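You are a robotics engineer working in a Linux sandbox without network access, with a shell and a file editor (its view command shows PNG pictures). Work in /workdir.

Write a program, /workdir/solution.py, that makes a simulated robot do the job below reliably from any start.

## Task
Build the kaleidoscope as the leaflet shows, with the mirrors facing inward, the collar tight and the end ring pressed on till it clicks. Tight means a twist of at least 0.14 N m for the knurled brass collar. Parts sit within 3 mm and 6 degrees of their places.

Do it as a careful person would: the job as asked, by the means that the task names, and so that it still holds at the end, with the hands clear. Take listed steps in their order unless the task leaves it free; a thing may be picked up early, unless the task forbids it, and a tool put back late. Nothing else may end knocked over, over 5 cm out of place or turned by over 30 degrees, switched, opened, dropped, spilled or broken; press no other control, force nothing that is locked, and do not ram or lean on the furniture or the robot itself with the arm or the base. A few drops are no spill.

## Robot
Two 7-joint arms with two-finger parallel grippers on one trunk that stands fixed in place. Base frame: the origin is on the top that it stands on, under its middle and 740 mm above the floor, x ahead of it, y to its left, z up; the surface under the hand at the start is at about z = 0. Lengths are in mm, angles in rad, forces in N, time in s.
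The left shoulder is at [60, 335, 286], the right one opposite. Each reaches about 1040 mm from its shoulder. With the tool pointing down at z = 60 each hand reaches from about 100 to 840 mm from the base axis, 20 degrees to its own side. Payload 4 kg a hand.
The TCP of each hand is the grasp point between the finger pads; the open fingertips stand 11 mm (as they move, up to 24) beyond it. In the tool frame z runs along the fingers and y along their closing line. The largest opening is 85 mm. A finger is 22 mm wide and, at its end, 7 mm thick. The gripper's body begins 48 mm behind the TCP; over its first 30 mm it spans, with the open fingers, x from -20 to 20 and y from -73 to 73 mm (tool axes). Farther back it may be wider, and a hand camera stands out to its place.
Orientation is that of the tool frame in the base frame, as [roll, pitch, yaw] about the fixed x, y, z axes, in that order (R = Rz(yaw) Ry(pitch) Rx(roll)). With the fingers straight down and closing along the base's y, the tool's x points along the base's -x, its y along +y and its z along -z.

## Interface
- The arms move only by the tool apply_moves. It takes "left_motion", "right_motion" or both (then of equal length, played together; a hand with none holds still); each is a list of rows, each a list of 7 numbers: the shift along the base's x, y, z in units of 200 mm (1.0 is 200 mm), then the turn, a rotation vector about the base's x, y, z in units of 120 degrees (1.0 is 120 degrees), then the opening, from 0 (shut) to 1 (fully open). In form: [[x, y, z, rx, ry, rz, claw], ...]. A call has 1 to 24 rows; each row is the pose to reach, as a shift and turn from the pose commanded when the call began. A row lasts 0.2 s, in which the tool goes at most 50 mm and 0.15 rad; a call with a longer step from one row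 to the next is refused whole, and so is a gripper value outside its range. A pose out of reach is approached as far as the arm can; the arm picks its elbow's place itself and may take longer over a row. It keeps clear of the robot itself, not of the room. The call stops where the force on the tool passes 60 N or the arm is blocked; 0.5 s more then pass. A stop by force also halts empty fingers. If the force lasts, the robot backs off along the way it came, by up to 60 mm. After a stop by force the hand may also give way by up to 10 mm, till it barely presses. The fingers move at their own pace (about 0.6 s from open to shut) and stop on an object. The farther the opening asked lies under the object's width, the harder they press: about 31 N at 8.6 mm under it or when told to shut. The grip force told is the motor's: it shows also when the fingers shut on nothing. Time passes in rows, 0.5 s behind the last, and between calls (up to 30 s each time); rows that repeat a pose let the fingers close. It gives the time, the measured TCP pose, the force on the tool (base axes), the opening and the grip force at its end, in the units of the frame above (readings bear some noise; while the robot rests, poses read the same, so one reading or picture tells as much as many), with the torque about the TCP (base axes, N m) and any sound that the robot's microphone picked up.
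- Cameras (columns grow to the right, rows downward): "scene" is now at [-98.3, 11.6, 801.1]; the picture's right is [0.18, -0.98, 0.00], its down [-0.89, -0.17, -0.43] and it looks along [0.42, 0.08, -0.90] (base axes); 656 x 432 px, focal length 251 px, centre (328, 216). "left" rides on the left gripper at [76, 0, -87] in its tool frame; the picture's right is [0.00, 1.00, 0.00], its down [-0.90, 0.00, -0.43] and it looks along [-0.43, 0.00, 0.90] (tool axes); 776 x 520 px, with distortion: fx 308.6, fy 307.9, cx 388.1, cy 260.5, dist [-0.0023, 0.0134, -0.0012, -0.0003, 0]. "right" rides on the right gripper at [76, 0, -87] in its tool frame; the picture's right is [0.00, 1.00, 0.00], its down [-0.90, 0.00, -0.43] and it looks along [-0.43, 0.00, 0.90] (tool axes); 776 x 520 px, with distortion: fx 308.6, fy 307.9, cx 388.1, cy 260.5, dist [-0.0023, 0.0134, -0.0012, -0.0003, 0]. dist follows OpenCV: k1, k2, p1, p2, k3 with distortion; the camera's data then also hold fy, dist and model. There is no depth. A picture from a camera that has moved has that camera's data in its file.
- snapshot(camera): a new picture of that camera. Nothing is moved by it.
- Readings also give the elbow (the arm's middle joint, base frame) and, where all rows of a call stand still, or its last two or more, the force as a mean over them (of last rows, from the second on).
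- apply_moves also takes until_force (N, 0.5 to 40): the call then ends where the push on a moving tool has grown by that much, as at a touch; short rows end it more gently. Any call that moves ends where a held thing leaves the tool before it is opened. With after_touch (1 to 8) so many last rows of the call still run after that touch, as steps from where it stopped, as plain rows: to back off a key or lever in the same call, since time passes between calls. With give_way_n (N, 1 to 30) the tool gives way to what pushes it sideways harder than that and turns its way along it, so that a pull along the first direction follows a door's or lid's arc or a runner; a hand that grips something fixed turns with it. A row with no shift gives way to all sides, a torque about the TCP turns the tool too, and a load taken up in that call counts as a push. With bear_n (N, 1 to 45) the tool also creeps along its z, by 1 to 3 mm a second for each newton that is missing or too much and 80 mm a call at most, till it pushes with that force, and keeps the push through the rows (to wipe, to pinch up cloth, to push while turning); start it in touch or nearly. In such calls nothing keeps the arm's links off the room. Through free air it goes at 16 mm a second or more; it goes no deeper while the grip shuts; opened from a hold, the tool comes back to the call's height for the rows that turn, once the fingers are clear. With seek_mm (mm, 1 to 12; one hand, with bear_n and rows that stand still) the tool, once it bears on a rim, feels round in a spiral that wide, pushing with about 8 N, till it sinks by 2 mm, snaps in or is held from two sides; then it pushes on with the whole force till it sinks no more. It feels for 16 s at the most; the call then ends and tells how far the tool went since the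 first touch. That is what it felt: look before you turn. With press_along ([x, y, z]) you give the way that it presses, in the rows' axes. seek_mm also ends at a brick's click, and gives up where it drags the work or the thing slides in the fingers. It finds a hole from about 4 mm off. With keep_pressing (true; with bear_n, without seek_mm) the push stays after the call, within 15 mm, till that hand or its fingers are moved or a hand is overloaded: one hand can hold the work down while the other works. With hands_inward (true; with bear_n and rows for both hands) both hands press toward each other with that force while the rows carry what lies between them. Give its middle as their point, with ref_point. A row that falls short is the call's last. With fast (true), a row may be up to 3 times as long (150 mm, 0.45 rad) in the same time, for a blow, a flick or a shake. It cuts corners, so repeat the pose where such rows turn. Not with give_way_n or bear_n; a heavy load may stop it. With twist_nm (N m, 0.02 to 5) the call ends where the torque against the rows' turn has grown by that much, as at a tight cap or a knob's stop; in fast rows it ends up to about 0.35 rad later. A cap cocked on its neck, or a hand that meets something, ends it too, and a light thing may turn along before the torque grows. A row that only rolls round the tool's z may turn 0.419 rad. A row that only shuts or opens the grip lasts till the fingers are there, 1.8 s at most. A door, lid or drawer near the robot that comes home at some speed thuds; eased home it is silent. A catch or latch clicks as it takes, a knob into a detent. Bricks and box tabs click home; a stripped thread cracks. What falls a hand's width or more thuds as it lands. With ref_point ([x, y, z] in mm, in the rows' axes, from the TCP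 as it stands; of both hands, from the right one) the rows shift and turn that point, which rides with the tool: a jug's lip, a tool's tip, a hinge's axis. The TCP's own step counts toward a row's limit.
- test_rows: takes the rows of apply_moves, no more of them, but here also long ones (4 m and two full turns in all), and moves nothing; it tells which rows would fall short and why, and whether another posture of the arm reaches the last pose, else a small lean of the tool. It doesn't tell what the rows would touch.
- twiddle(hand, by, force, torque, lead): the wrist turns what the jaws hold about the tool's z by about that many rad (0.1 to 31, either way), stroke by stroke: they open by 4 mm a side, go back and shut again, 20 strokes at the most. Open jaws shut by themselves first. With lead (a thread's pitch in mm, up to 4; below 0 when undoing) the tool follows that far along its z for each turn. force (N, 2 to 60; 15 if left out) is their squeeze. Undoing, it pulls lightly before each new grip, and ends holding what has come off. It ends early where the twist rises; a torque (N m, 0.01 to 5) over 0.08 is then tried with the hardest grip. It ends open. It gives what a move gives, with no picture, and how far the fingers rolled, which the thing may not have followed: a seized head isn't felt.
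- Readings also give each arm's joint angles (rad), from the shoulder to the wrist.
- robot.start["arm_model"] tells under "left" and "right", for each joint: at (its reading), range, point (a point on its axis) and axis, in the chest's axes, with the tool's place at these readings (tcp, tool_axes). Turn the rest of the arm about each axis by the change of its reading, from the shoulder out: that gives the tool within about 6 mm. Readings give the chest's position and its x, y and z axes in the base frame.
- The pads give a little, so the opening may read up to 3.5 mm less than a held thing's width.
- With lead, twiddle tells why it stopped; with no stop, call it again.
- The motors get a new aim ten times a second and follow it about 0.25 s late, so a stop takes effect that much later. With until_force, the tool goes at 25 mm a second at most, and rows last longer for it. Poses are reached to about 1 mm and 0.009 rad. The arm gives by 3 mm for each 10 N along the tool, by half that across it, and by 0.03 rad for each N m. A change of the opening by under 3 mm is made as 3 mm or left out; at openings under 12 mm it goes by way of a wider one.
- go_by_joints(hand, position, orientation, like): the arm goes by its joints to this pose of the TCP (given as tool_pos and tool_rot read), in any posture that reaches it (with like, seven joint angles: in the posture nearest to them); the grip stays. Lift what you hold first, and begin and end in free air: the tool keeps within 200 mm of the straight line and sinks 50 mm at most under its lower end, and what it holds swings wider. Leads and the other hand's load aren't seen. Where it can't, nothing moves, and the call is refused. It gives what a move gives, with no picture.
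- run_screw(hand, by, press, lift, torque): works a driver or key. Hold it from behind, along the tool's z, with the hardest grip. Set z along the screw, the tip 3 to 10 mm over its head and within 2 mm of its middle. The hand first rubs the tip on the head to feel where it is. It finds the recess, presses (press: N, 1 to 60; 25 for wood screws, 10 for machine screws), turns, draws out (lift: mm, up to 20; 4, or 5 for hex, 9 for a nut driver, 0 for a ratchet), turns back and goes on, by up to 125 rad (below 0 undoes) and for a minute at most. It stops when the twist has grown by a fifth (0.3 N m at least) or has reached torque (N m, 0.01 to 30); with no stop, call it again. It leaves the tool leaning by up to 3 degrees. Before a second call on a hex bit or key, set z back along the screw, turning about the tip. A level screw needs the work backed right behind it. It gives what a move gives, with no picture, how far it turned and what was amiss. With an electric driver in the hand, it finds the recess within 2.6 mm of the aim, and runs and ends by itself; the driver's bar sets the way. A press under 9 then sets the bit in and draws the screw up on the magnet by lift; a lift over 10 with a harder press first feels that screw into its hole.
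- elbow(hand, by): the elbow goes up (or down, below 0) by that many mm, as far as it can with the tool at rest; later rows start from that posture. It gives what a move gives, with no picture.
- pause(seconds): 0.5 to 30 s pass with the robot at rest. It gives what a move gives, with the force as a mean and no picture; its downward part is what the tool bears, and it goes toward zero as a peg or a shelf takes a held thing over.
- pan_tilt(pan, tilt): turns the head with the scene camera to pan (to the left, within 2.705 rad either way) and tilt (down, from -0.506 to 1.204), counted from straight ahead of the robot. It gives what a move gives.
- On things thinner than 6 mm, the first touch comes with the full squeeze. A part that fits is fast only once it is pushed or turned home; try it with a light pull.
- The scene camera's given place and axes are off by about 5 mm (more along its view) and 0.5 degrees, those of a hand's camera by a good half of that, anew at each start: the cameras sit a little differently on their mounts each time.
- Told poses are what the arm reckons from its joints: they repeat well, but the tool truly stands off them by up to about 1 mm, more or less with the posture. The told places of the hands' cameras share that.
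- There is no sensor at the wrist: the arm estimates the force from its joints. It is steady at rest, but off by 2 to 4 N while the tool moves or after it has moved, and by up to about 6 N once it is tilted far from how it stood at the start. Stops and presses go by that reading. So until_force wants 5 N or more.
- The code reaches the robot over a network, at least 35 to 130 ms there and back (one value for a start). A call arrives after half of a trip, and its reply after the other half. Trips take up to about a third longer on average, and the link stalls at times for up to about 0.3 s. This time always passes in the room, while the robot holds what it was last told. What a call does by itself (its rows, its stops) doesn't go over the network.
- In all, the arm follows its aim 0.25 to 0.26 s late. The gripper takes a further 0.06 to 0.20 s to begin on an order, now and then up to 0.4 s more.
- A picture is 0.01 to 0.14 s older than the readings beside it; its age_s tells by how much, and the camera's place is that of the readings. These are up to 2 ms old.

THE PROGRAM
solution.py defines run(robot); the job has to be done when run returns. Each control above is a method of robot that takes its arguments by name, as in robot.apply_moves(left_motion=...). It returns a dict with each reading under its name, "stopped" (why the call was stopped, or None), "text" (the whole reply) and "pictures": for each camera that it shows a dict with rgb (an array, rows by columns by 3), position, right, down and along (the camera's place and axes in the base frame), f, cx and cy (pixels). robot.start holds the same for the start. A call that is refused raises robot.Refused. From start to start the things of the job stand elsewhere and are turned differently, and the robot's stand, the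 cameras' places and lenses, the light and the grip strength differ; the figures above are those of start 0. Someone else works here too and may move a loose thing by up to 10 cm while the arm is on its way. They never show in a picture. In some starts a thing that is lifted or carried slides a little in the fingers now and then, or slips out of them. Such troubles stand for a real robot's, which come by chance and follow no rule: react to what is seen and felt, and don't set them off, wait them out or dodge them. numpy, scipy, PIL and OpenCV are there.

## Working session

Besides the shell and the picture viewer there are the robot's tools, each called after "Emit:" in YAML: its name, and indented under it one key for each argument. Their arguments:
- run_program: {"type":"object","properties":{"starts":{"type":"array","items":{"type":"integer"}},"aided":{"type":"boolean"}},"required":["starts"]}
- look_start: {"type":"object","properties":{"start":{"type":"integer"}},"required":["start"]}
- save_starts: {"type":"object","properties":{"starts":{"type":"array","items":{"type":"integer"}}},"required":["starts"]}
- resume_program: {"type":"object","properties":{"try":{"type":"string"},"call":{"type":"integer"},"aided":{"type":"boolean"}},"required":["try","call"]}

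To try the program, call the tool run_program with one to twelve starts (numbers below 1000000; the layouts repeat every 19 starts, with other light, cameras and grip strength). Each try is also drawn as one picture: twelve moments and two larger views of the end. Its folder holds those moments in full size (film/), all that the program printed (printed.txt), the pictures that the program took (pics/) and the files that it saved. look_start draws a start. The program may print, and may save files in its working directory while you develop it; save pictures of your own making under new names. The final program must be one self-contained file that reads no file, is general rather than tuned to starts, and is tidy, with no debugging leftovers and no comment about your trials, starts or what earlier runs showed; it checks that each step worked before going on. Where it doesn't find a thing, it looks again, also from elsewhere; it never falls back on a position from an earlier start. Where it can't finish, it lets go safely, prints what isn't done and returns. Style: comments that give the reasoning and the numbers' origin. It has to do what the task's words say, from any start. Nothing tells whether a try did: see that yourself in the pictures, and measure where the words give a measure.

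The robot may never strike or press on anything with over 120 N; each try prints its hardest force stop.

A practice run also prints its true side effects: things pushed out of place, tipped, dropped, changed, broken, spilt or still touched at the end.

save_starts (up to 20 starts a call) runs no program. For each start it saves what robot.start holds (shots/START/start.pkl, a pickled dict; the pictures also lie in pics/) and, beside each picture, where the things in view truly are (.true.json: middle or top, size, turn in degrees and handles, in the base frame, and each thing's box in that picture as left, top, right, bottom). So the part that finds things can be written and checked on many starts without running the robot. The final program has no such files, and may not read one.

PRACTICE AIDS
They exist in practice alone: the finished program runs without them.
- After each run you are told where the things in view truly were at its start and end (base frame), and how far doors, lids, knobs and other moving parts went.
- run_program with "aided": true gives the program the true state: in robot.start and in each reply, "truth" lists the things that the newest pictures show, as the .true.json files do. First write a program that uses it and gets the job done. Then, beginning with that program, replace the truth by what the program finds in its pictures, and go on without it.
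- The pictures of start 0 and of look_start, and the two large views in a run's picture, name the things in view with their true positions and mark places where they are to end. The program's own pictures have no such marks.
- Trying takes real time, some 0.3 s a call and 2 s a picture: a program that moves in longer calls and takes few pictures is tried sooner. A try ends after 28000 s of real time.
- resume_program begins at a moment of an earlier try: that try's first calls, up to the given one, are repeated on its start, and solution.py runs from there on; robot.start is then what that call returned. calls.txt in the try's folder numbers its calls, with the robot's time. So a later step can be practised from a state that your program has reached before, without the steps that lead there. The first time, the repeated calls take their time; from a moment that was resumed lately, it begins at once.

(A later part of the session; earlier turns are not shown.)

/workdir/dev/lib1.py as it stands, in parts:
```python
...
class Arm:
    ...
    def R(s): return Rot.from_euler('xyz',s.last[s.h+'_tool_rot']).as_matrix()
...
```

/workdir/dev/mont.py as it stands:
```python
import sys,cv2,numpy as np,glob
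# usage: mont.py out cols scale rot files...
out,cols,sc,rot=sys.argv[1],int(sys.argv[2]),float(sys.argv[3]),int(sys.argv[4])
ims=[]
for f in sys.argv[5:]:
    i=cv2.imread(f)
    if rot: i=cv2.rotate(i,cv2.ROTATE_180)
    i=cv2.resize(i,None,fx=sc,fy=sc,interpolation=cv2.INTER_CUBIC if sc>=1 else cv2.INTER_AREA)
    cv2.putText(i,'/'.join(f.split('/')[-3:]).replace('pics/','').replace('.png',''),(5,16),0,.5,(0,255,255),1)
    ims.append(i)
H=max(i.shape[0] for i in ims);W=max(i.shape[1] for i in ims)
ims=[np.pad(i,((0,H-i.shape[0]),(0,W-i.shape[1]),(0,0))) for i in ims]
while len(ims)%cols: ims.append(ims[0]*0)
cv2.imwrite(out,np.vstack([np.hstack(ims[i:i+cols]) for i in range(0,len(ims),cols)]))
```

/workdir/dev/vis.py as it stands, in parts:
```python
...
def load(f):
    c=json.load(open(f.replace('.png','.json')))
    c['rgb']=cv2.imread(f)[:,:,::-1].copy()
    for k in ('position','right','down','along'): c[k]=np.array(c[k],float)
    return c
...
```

View /tmp/m.png

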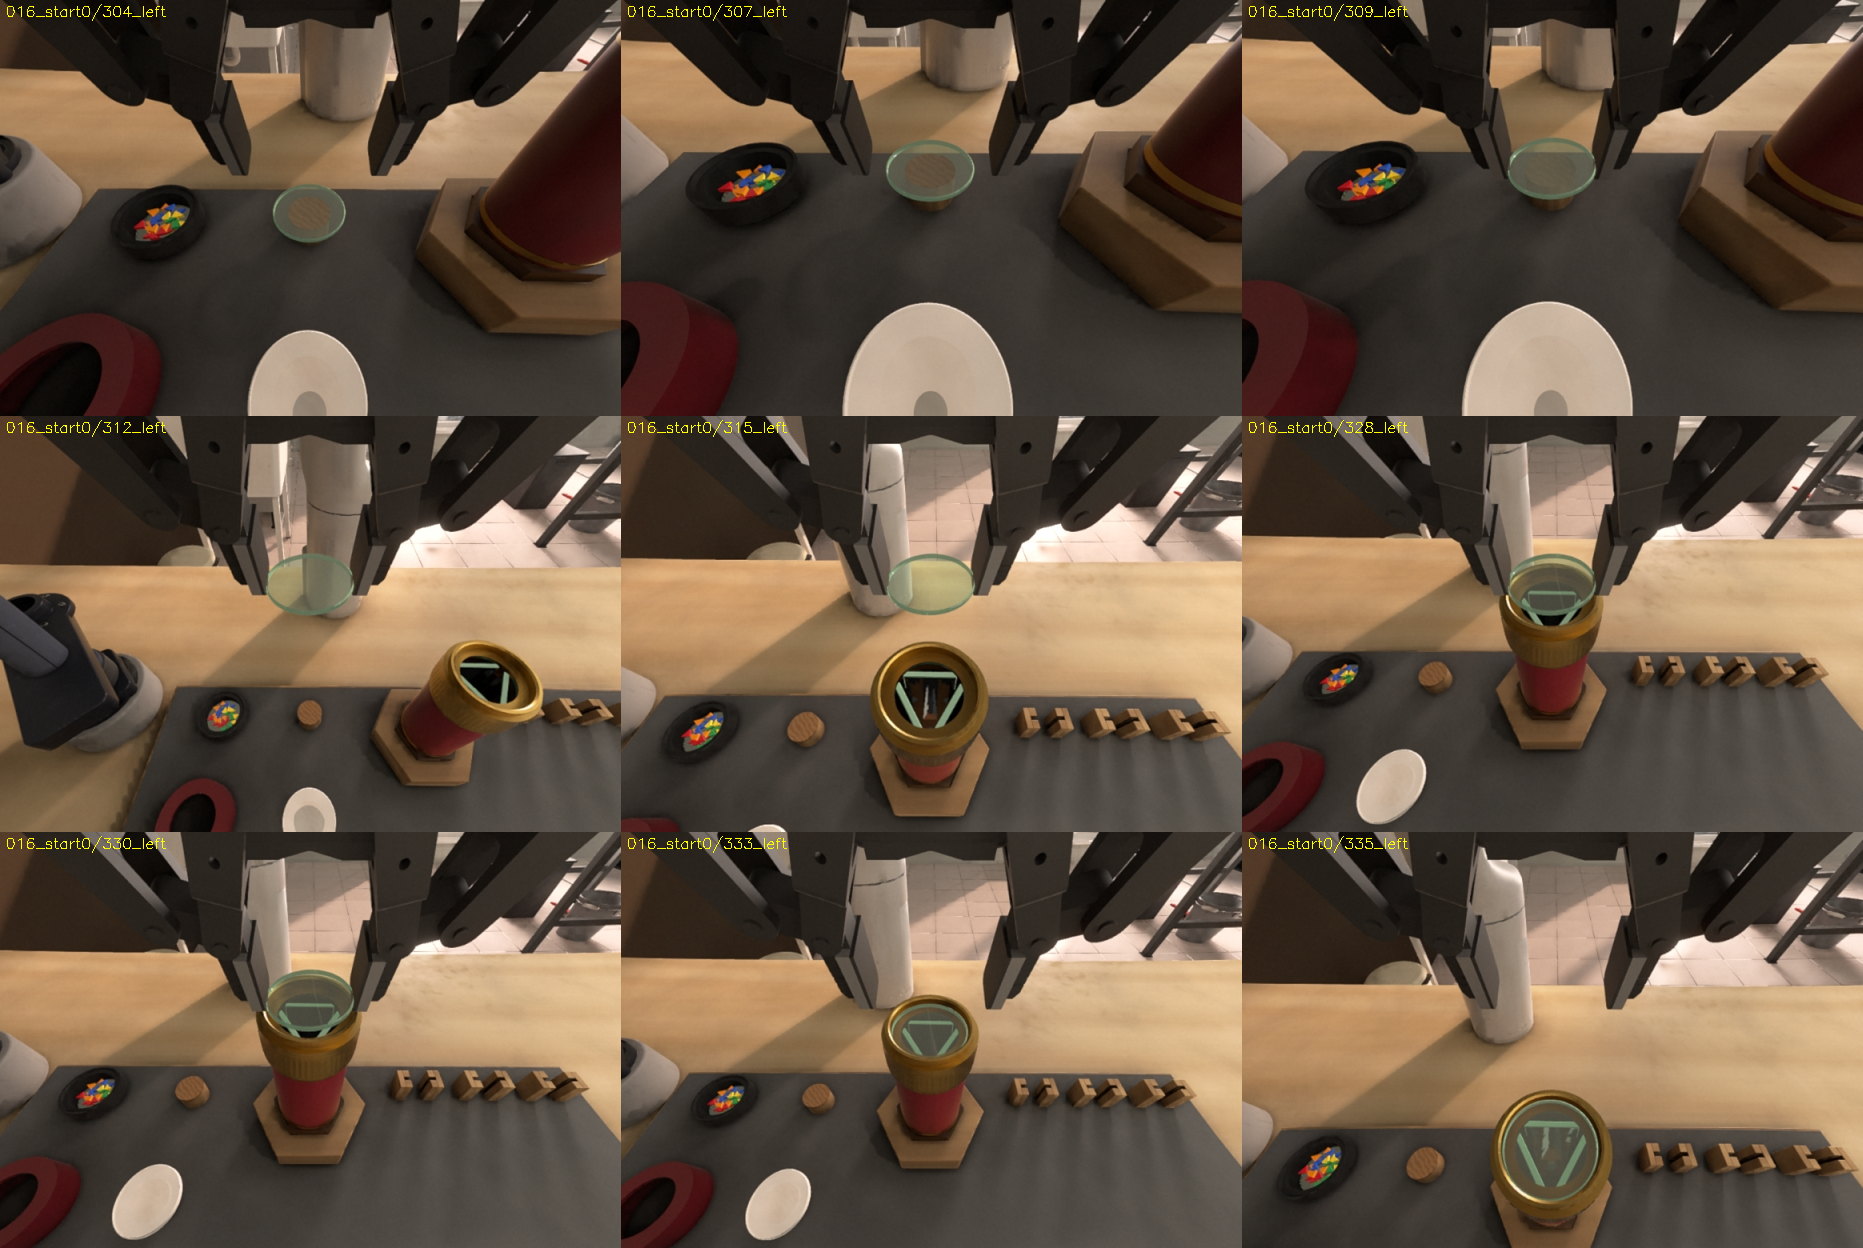

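View /tmp/m2.png

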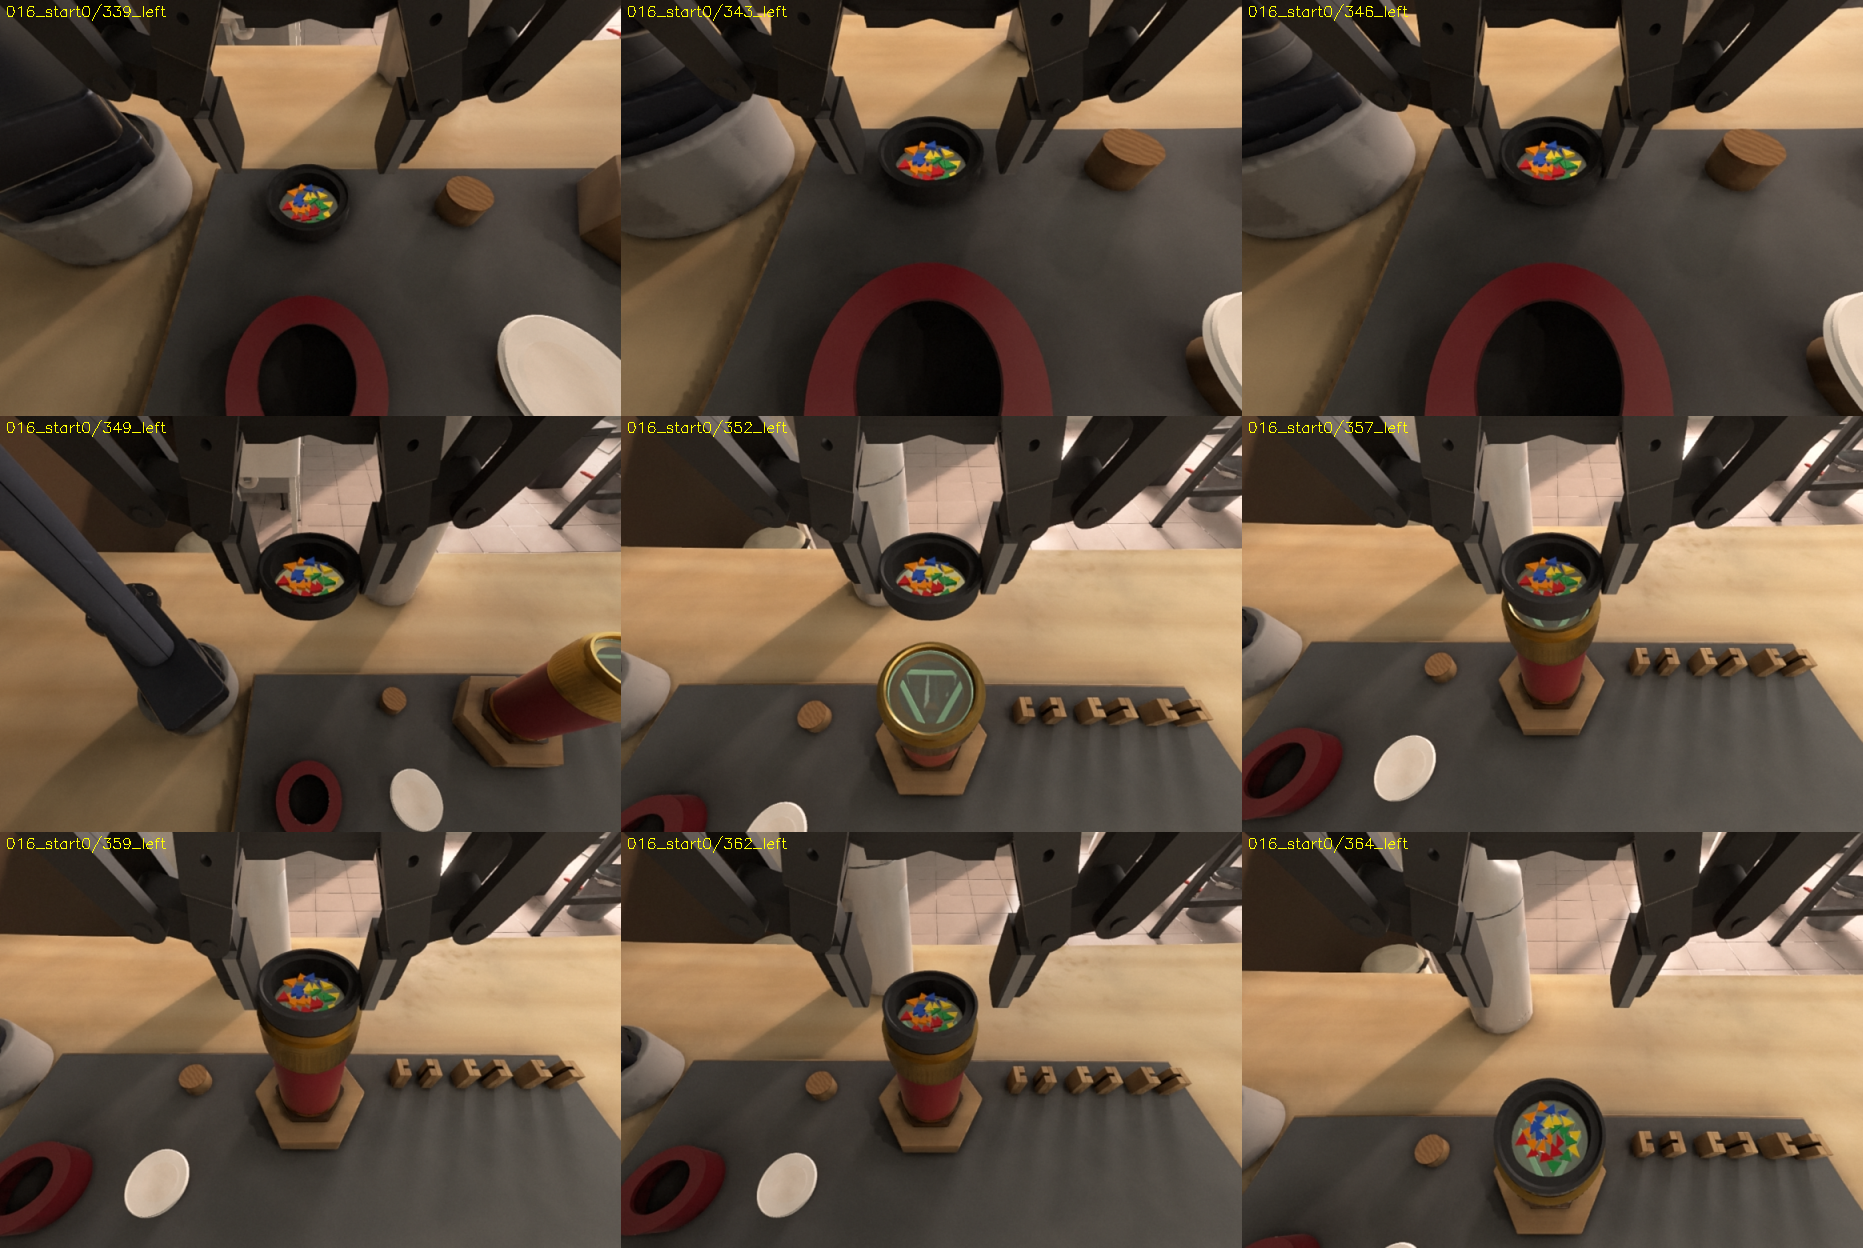

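View /tmp/m3.png

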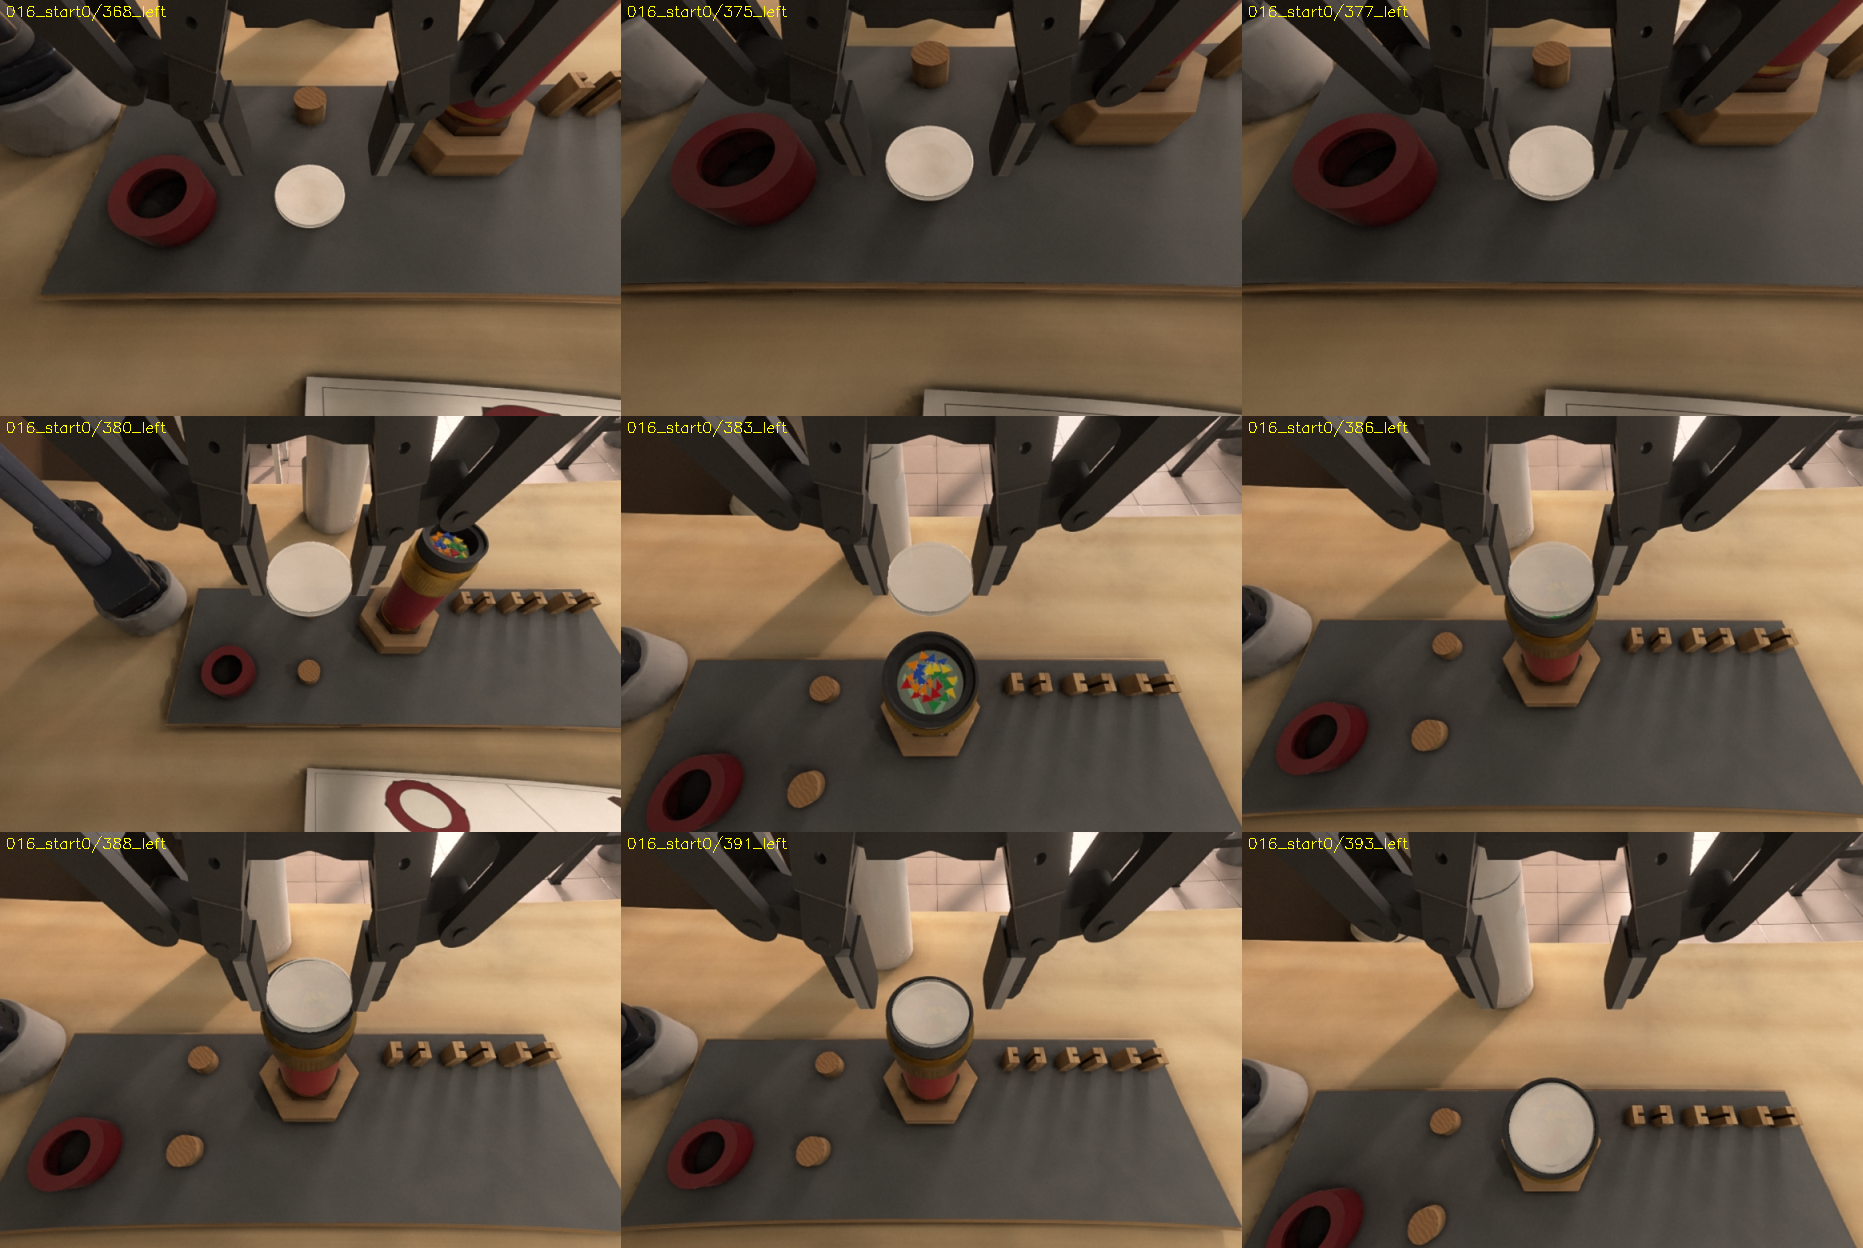

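View /tmp/m4.png

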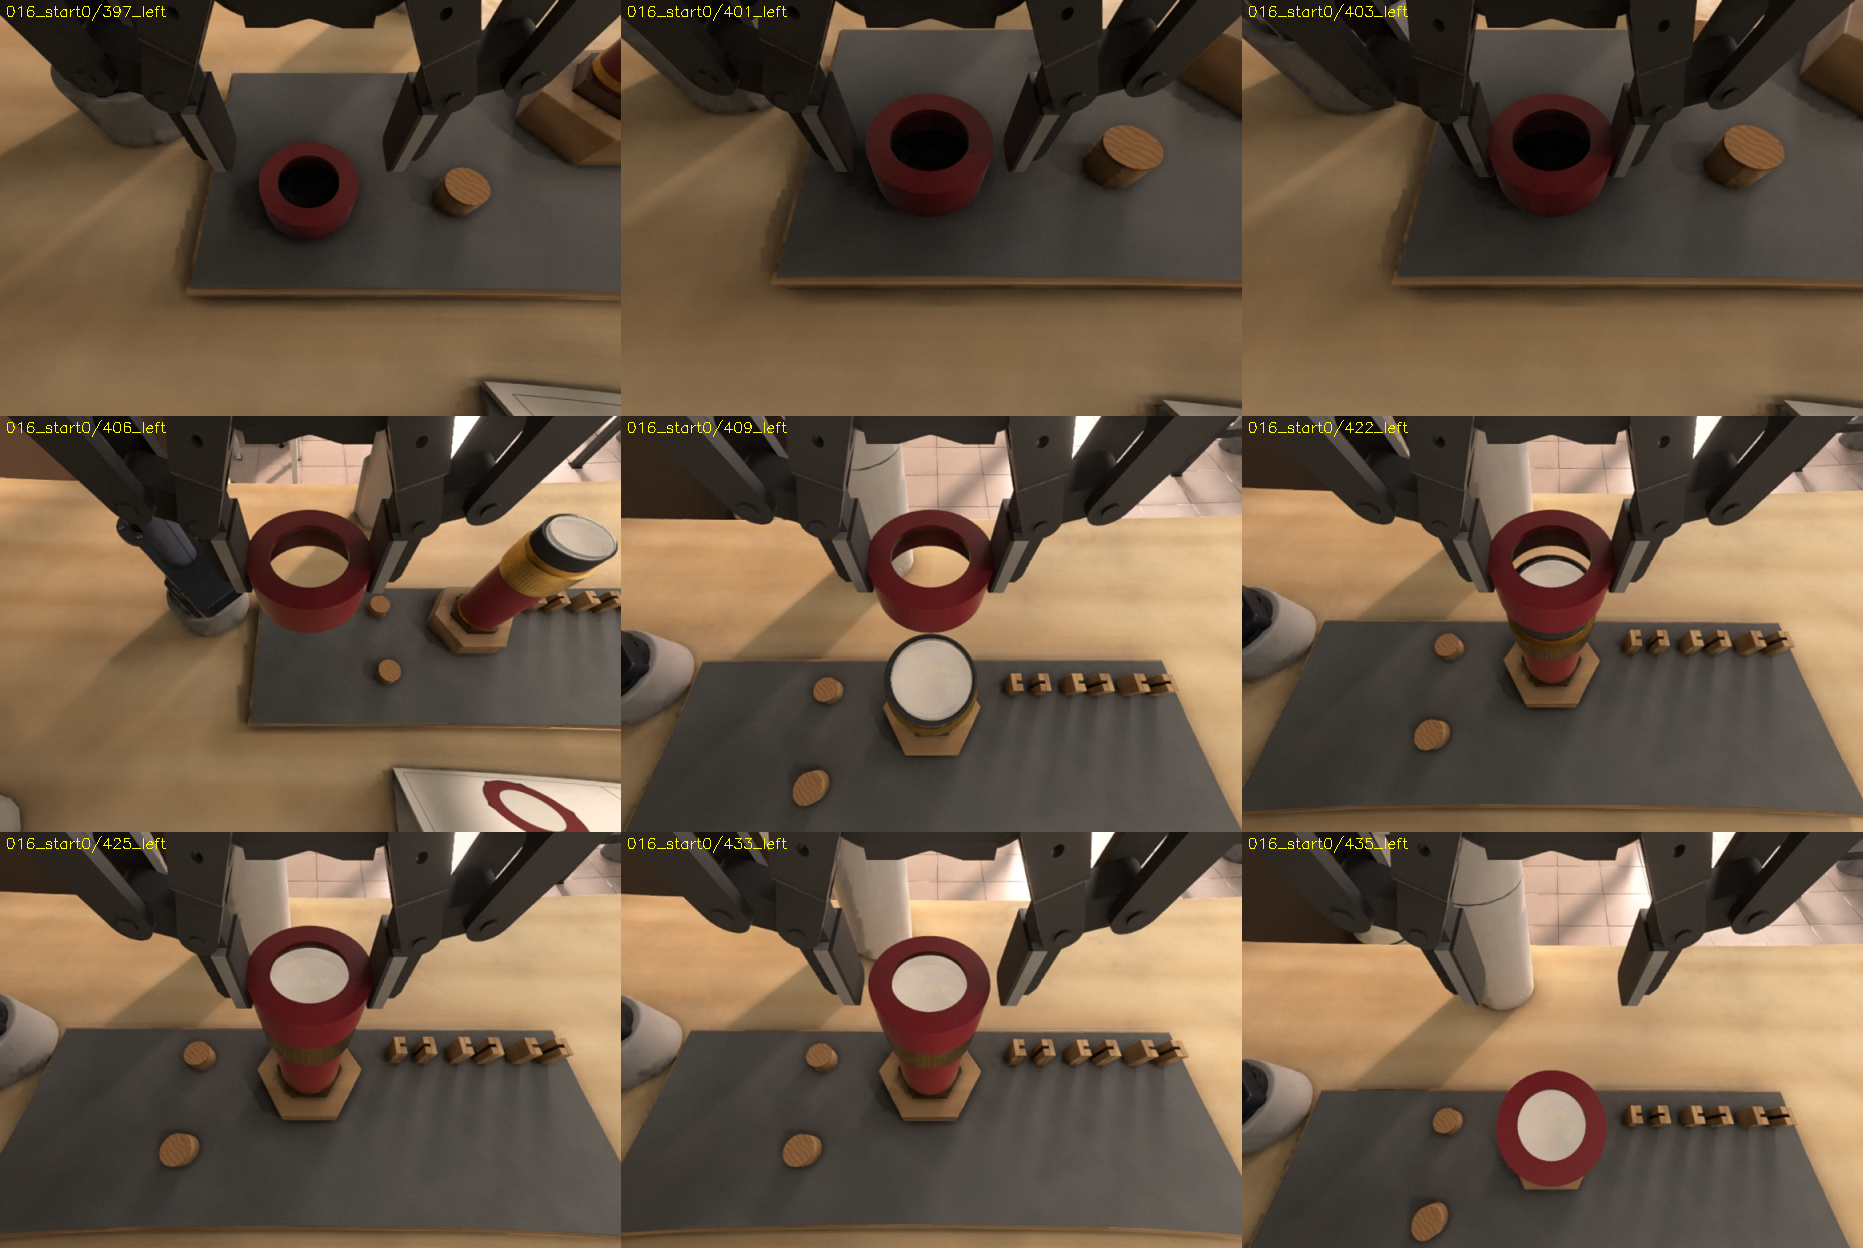

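Emit:
save_starts:
  starts: [19,20,21,22,23,24,25,26,27,28,29,30,31,32,33,34,35,36,37,40]

```text
shots/19: start.pkl, pics/000_scene.true.json, pics/000_right.true.json, pics/000_left.true.json
shots/20: start.pkl, pics/000_scene.true.json, pics/000_right.true.json, pics/000_left.true.json
shots/21: start.pkl, pics/000_scene.true.json, pics/000_right.true.json, pics/000_left.true.json
shots/22: start.pkl, pics/000_scene.true.json, pics/000_right.true.json, pics/000_left.true.json
shots/23: start.pkl, pics/000_scene.true.json, pics/000_right.true.json, pics/000_left.true.json
shots/24: start.pkl, pics/000_scene.true.json, pics/000_right.true.json, pics/000_left.true.json
shots/25: start.pkl, pics/000_scene.true.json, pics/000_right.true.json, pics/000_left.true.json
shots/26: start.pkl, pics/000_scene.true.json, pics/000_right.true.json, pics/000_left.true.json
shots/27: start.pkl, pics/000_scene.true.json, pics/000_right.true.json, pics/000_left.true.json
shots/28: start.pkl, pics/000_scene.true.json, pics/000_right.true.json, pics/000_left.true.json
shots/29: start.pkl, pics/000_scene.true.json, pics/000_right.true.json, pics/000_left.true.json
shots/30: start.pkl, pics/000_scene.true.json, pics/000_right.true.json, pics/000_left.true.json
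shots/31: start.pkl, pics/000_scene.true.json, pics/000_right.true.json, pics/000_left.true.json
shots/32: start.pkl, pics/000_scene.true.json, pics/000_right.true.json, pics/000_left.true.json
shots/33: start.pkl, pics/000_scene.true.json, pics/000_right.true.json, pics/000_left.true.json
shots/34: start.pkl, pics/000_scene.true.json, pics/000_right.true.json, pics/000_left.true.json
shots/35: start.pkl, pics/000_scene.true.json, pics/000_right.true.json, pics/000_left.true.json
shots/36: start.pkl, pics/000_scene.true.json, pics/000_right.true.json, pics/000_left.true.json
shots/37: start.pkl, pics/000_scene.true.json, pics/000_right.true.json, pics/000_left.true.json
shots/40: start.pkl, pics/000_scene.true.json, pics/000_right.true.json, pics/000_left.true.json
```

```bash
cd /workdir; python - <<'E'
import pickle,numpy as np,json
np.set_printoptions(precision=2,suppress=True,linewidth=170)
s=pickle.load(open('shots/2/start.pkl','rb'))
print(s.keys())
print(json.dumps(s['arm_model'],default=str)[:2500])
print(s['text'])
print({k:(v if k!='rgb' else v.shape) for k,v in s['pictures']['scene'].items()})
E
cat runs/009_start0/calls.txt | head -30; ls -la --time-style=full-iso runs/009_start0 runs/008_start0 | head -30
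```

```text
dict_keys(['stopped', 'text', 'time_s', 'left_tool_pos', 'left_tool_rot', 'left_force', 'left_moment', 'left_grip_width', 'left_grip_force', 'left_joint angles', 'left_elbow', 'right_tool_pos', 'right_tool_rot', 'right_force', 'right_moment', 'right_grip_width', 'right_grip_force', 'right_joint angles', 'right_elbow', 'chest position', 'chest axes', 'head pan, tilt', 'pictures', 'arm_model'])
{"left": {"at": [0.72257, 0.87162, 0.00489, 0.57666, -0.00332, 1.69314, 2.42374], "range": [[-3.05433, 3.05433], [-2.19911, 2.19911], [-3.05433, 3.05433], [0.03491, 2.53073], [-3.05433, 3.05433], [-2.04204, 2.04204], [-3.05433, 3.05433]], "point": [[60.0, 330.0, -128.3], [63.6, 334.0, 0.0], [188.6, 232.3, 135.4], [305.1, 121.1, 270.8], [456.5, -20.1, 296.3], [535.4, -89.5, 309.2], [535.4, -89.6, 141.7]], "axis": [[0.0, 0.0, -1.0], [0.6613, 0.7502, 0.0], [0.5741, -0.5061, 0.6436], [0.6589, 0.7522, 0.0038], [0.7463, -0.6543, 0.1222], [0.6592, 0.752, 0.0005], [0.0004, 0.0004, -1.0]], "slides": [false, false, false, false, false, false, false], "tcp": [535.5, -89.6, -0.3], "tool_axes": [[-1.0, 0.0019, -0.0004], [0.0019, 1.0, 0.0004], [0.0004, 0.0004, -1.0]]}, "right": {"at": [-0.44174, 0.3653, 0.39392, 1.34059, -0.13875, 1.46206, -2.31623], "range": [[-3.05433, 3.05433], [-2.19911, 2.19911], [-3.05433, 3.05433], [0.03491, 2.53073], [-3.05433, 3.05433], [-2.04204, 2.04204], [-3.05433, 3.05433]], "point": [[60.0, -330.0, -128.3], [57.7, -334.9, 0.0], [122.9, -372.7, 196.5], [195.4, -400.5, 392.2], [340.3, -548.7, 368.8], [411.7, -626.1, 357.4], [411.9, -626.0, 189.9]], "axis": [[0.0, 0.0, 1.0], [0.4276, 0.904, 0.0], [-0.3229, 0.1527, -0.934], [0.7189, 0.6815, -0.1371], [-0.673, 0.7317, 0.1079], [0.736, 0.677, 0.0004], [-0.0008, 0.0002, 1.0]], "slides": [false, false, false, false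, false, false, false], "tcp": [412.1, -626.0, 47.9], "tool_axes": [[-1.0, 0.0018, -0.0008], [0.0019, 1.0, -0.0002], [0.0008, -0.0002, -1.0]]}}
time_s: 0.0
left_tool_pos: [535.6, -89.5, 285.5]
left_tool_rot: [-3.142, 0.0, 3.14]
left_force: [0.0, 0.0, 0.0]
left_moment: [0.0, 0.0, 0.0]
left_grip_width: 85.1
left_grip_force: 0.1
left_joint angles: [0.723, 0.871, 0.005, 0.576, -0.003, 1.693, 2.424]
left_elbow: [305.0, 121.0, 556.9]
right_tool_pos: [412.1, -625.8, 333.5]
right_tool_rot: [3.141, 0.0, 3.14]
right_force: [0.0, 0.0, 0.0]
right_moment: [0.0, 0.0, 0.0]
right_grip_width: 85.1
right_grip_force: 0.1
right_joint angles: [-0.442, 0.365, 0.394, 1.34, -0.14, 1.463, -2.316]
right_elbow: [194.8, -401.2, 678.0]
chest position: [-0.0, -0.0, 286.0]
chest axes: [[1.0, 0.0, 0.0], [0.0, 1.0, 0.0], [0.0, 0.0, 1.0]]
head pan, tilt: [-1.011, 1.098]
{'position': array([-125.5,  -55. ,  803. ]), 'right': array([-0.85, -0.53,  0.  ]), 'down': array([-0.47,  0.75, -0.46]), 'along': array([ 0.24, -0.39, -0.89]), 'f': 290.3, 'cx': 328.0, 'cy': 216.0, 'age_s': 0.025, 'rgb': (432, 656, 3)}
1 1.0 s apply_moves
2 5.6 s apply_moves
3 6.8 s apply_moves
4 8.6 s apply_moves
5 11.1 s apply_moves
6 12.5 s apply_moves
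7 15.1 s apply_moves
8 16.3 s apply_moves
9 17.5 s apply_moves
10 18.7 s apply_moves
11 19.9 s apply_moves
12 21.1 s apply_moves
13 22.1 s apply_moves
14 22.3 s snapshot
15 23.5 s apply_moves
16 24.7 s apply_moves
17 27.3 s apply_moves
18 28.3 s apply_moves
19 28.4 s snapshot
20 29.7 s apply_moves
21 32.3 s apply_moves
22 33.3 s apply_moves
23 33.4 s snapshot
24 34.6 s apply_moves
25 35.9 s apply_moves
26 37.1 s apply_moves
27 38.3 s apply_moves
28 39.5 s apply_moves
29 40.7 s apply_moves
30 41.9 s apply_moves
runs/008_start0:
total 1316
drwxr-xr-x  4 agent agent    4096 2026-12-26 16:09:11.462534105 +0000 .
drwxr-xr-x 17 agent agent    4096 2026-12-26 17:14:39.174357716 +0000 ..
-rw-r--r--  1 agent agent    1263 1970-01-01 00:00:00.000000000 +0000 calls.txt
drwxr-xr-x  2 agent agent    4096 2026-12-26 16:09:11.454534105 +0000 film
-rw-r--r--  1 agent agent 1312031 1970-01-01 00:00:00.000000000 +0000 film.png
drwxr-xr-x  2 agent agent    4096 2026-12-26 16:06:23.156789916 +0000 pics
-rw-r--r--  1 agent agent     312 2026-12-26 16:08:56.462534779 +0000 printed.txt
-rw-r--r--  1 agent agent    4660 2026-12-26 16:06:22.585213503 +0000 solution.py

runs/009_start0:
total 1312
drwxr-xr-x  4 agent agent    4096 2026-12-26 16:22:26.586498397 +0000 .
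drwxr-xr-x 17 agent agent    4096 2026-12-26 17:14:39.174357716 +0000 ..
-rw-r--r--  1 agent agent    3849 1970-01-01 00:00:00.000000000 +0000 calls.txt
drwxr-xr-x  2 agent agent    4096 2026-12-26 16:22:26.570498398 +0000 film
-rw-r--r--  1 agent agent 1302009 1970-01-01 00:00:00.000000000 +0000 film.png
drwxr-xr-x  2 agent agent    4096 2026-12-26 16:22:06.181938449 +0000 pics
-rw-r--r--  1 agent agent    6390 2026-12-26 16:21:49.155967897 +0000 printed.txt
-rw-r--r--  1 agent agent   10978 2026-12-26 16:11:14.468840503 +0000 solution.py
```

```bash
cd /workdir; python - <<'E'
import json,glob,numpy as np
from scipy.spatial.transform import Rotation as Rot
# board pose per start from truth, and parts in the board frame
NOM={'clear round pane':(-20,-115),'glass chip dish':(-20,-210),'frosted round pane':(70,-115),'red end ring':(70,-210),'knurled brass collar':(80,170)}
out={}
for s in sorted(int(d.split('/')[1]) for d in glob.glob('shots/*')):
    T=[]
    for c in ('scene','left','right'): T+=json.load(open(f'shots/{s}/pics/000_{c}.true.json'))['things']
    c=[x for x in T if x['name']=='knurled brass collar'][0]
    yaw=c['yaw'];R=Rot.from_euler('z',yaw,degrees=True).as_matrix()[:2,:2]
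    B=np.array(c['centre'][:2])-R@[80,170]
    L=[x for x in T if 'leaflet' in x['name']][0]
    l=R.T@(L['centre'][:2]-B);dy=np.radians(L['yaw']+90-yaw)
    foot=l[0]-96.5*np.cos(dy)-210*abs(np.sin(dy))
    ms=sorted({(tuple(np.round(R.T@(x['centre'][:2]-B))),x['yaw']-yaw) for x in T if 'mirror' in x['name']})
    print(s,B.round(),yaw,'leaf',l.round(),round(np.degrees(dy)),'foot',round(foot),[m[1] for m in ms])
    out[s]=[*B,yaw]
json.dump(out,open('dev/boards.json','w'))
E
f=(runs/009_start0/pics/*_left.png); echo ${#f[@]}; python dev/mont.py /tmp/m.png 3 0.8 1 ${f[@]:0:12}
```

```text
0 [276. 219.] -45.0 leaf [276.  89.] -2 foot 172 [-90.0, -90.0, -90.0]
1 [276. 219.] -45.0 leaf [297.  39.] -9 foot 169 [-90.0, -90.0, -90.0]
2 [ 190. -300.] 0.0 leaf [ 293. -109.] -4 foot 182 [-90.0, -90.0, -90.0]
3 [276. 219.] -45.0 leaf [277.  43.] 5 foot 163 [-90.0, -90.0, -90.0]
4 [276. 219.] -45.0 leaf [277. 105.] 5 foot 162 [-90.0, -90.0, -90.0]
5 [276. 290.] -45.0 leaf [282. -51.] -9 foot 154 [-90.0, -90.0, -90.0]
6 [275. 290.] -45.0 leaf [289. -25.] 5 foot 175 [-90.0, -90.0, -90.0]
7 [276. 219.] -45.0 leaf [275.  -1.] -6 foot 157 [-90.0, -90.0, -90.0]
8 [276. 290.] -45.0 leaf [251. -86.] 1 foot 151 [-90.0, -90.0, -90.0]
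9 [ 190. -300.] 0.0 leaf [ 279. -110.] -1 foot 179 [-90.0, -90.0, -90.0]
10 [276. 219.] -45.0 leaf [287.  82.] 7 foot 166 [-90.0, -90.0, -90.0]
11 [275. 290.] -45.0 leaf [289. -66.] 2 foot 186 [-90.0, -90.0, -90.0]
12 [276. 219.] -45.0 leaf [282.  -3.] -6 foot 164 [-90.0, -90.0, -90.0]
13 [276. 219.] -45.0 leaf [279.  23.] 1 foot 179 [-90.0, -90.0, -90.0]
14 [ 190. -300.] 0.0 leaf [285. -94.] 10 foot 153 [-90.0, -90.0, -90.0]
15 [ 190. -300.] 0.0 leaf [297. -76.] -1 foot 197 [-90.0, -90.0, -90.0]
16 [276. 219.] -45.0 leaf [265.  97.] -3 foot 157 [-90.0, -90.0, -90.0]
17 [ 190. -300.] 0.0 leaf [ 270. -115.] -2 foot 166 [-90.0, -90.0, -90.0]
18 [276. 290.] -45.0 leaf [275. -46.] -4 foot 164 [-90.0, -90.0, -90.0]
19 [276. 219.] -45.0 leaf [276.  89.] -2 foot 172 [-90.0, -90.0, -90.0]
20 [276. 219.] -45.0 leaf [297.  39.] -9 foot 169 [-90.0, -90.0, -90.0]
21 [ 190. -300.] 0.0 leaf [ 293. -109.] -4 foot 182 [-90.0, -90.0, -90.0]
22 [276. 219.] -45.0 leaf [277.  43.] 5 foot 163 [-90.0, -90.0, -90.0]
23 [276. 219.] -45.0 leaf [277. 105.] 5 foot 162 [-90.0, -90.0, -90.0]
24 [276. 290.] -45.0 leaf [282. -51.] -9 foot 154 [-90.0, -90.0, -90.0]
25 [276. 290.] -45.0 leaf [289. -26.] 5 foot 174 [-90.0, -90.0, -90.0]
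26 [276. 219.] -45.0 leaf [275.  -1.] -6 foot 157 [-90.0, -90.0, -90.0]
27 [275. 290.] -45.0 leaf [252. -85.] 1 foot 152 [-90.0, -90.0, -90.0]
28 [ 190. -300.] 0.0 leaf [ 279. -110.] -1 foot 179 [-90.0, -90.0, -90.0]
29 [276. 219.] -45.0 leaf [287.  82.] 7 foot 166 [-90.0, -90.0, -90.0]
30 [276. 290.] -45.0 leaf [289. -67.] 2 foot 185 [-90.0, -90.0, -90.0]
31 [276. 219.] -45.0 leaf [282.  -3.] -6 foot 164 [-90.0, -90.0, -90.0]
32 [275. 219.] -45.0 leaf [280.  24.] 1 foot 180 [-90.0, -90.0, -90.0]
33 [ 190. -300.] 0.0 leaf [285. -94.] 10 foot 153 [-90.0, -90.0, -90.0]
34 [ 190. -300.] 0.0 leaf [297. -76.] -1 foot 197 [-90.0, -90.0, -90.0]
35 [276. 219.] -45.0 leaf [265.  97.] -3 foot 157 [-90.0, -90.0, -90.0]
36 [ 190. -300.] 0.0 leaf [ 270. -115.] -2 foot 166 [-90.0, -90.0, -90.0]
37 [276. 290.] -45.0 leaf [275. -46.] -4 foot 164 [-90.0, -90.0, -90.0]
40 [ 190. -300.] 0.0 leaf [ 293. -109.] -4 foot 182 [-90.0, -90.0, -90.0]
31
```

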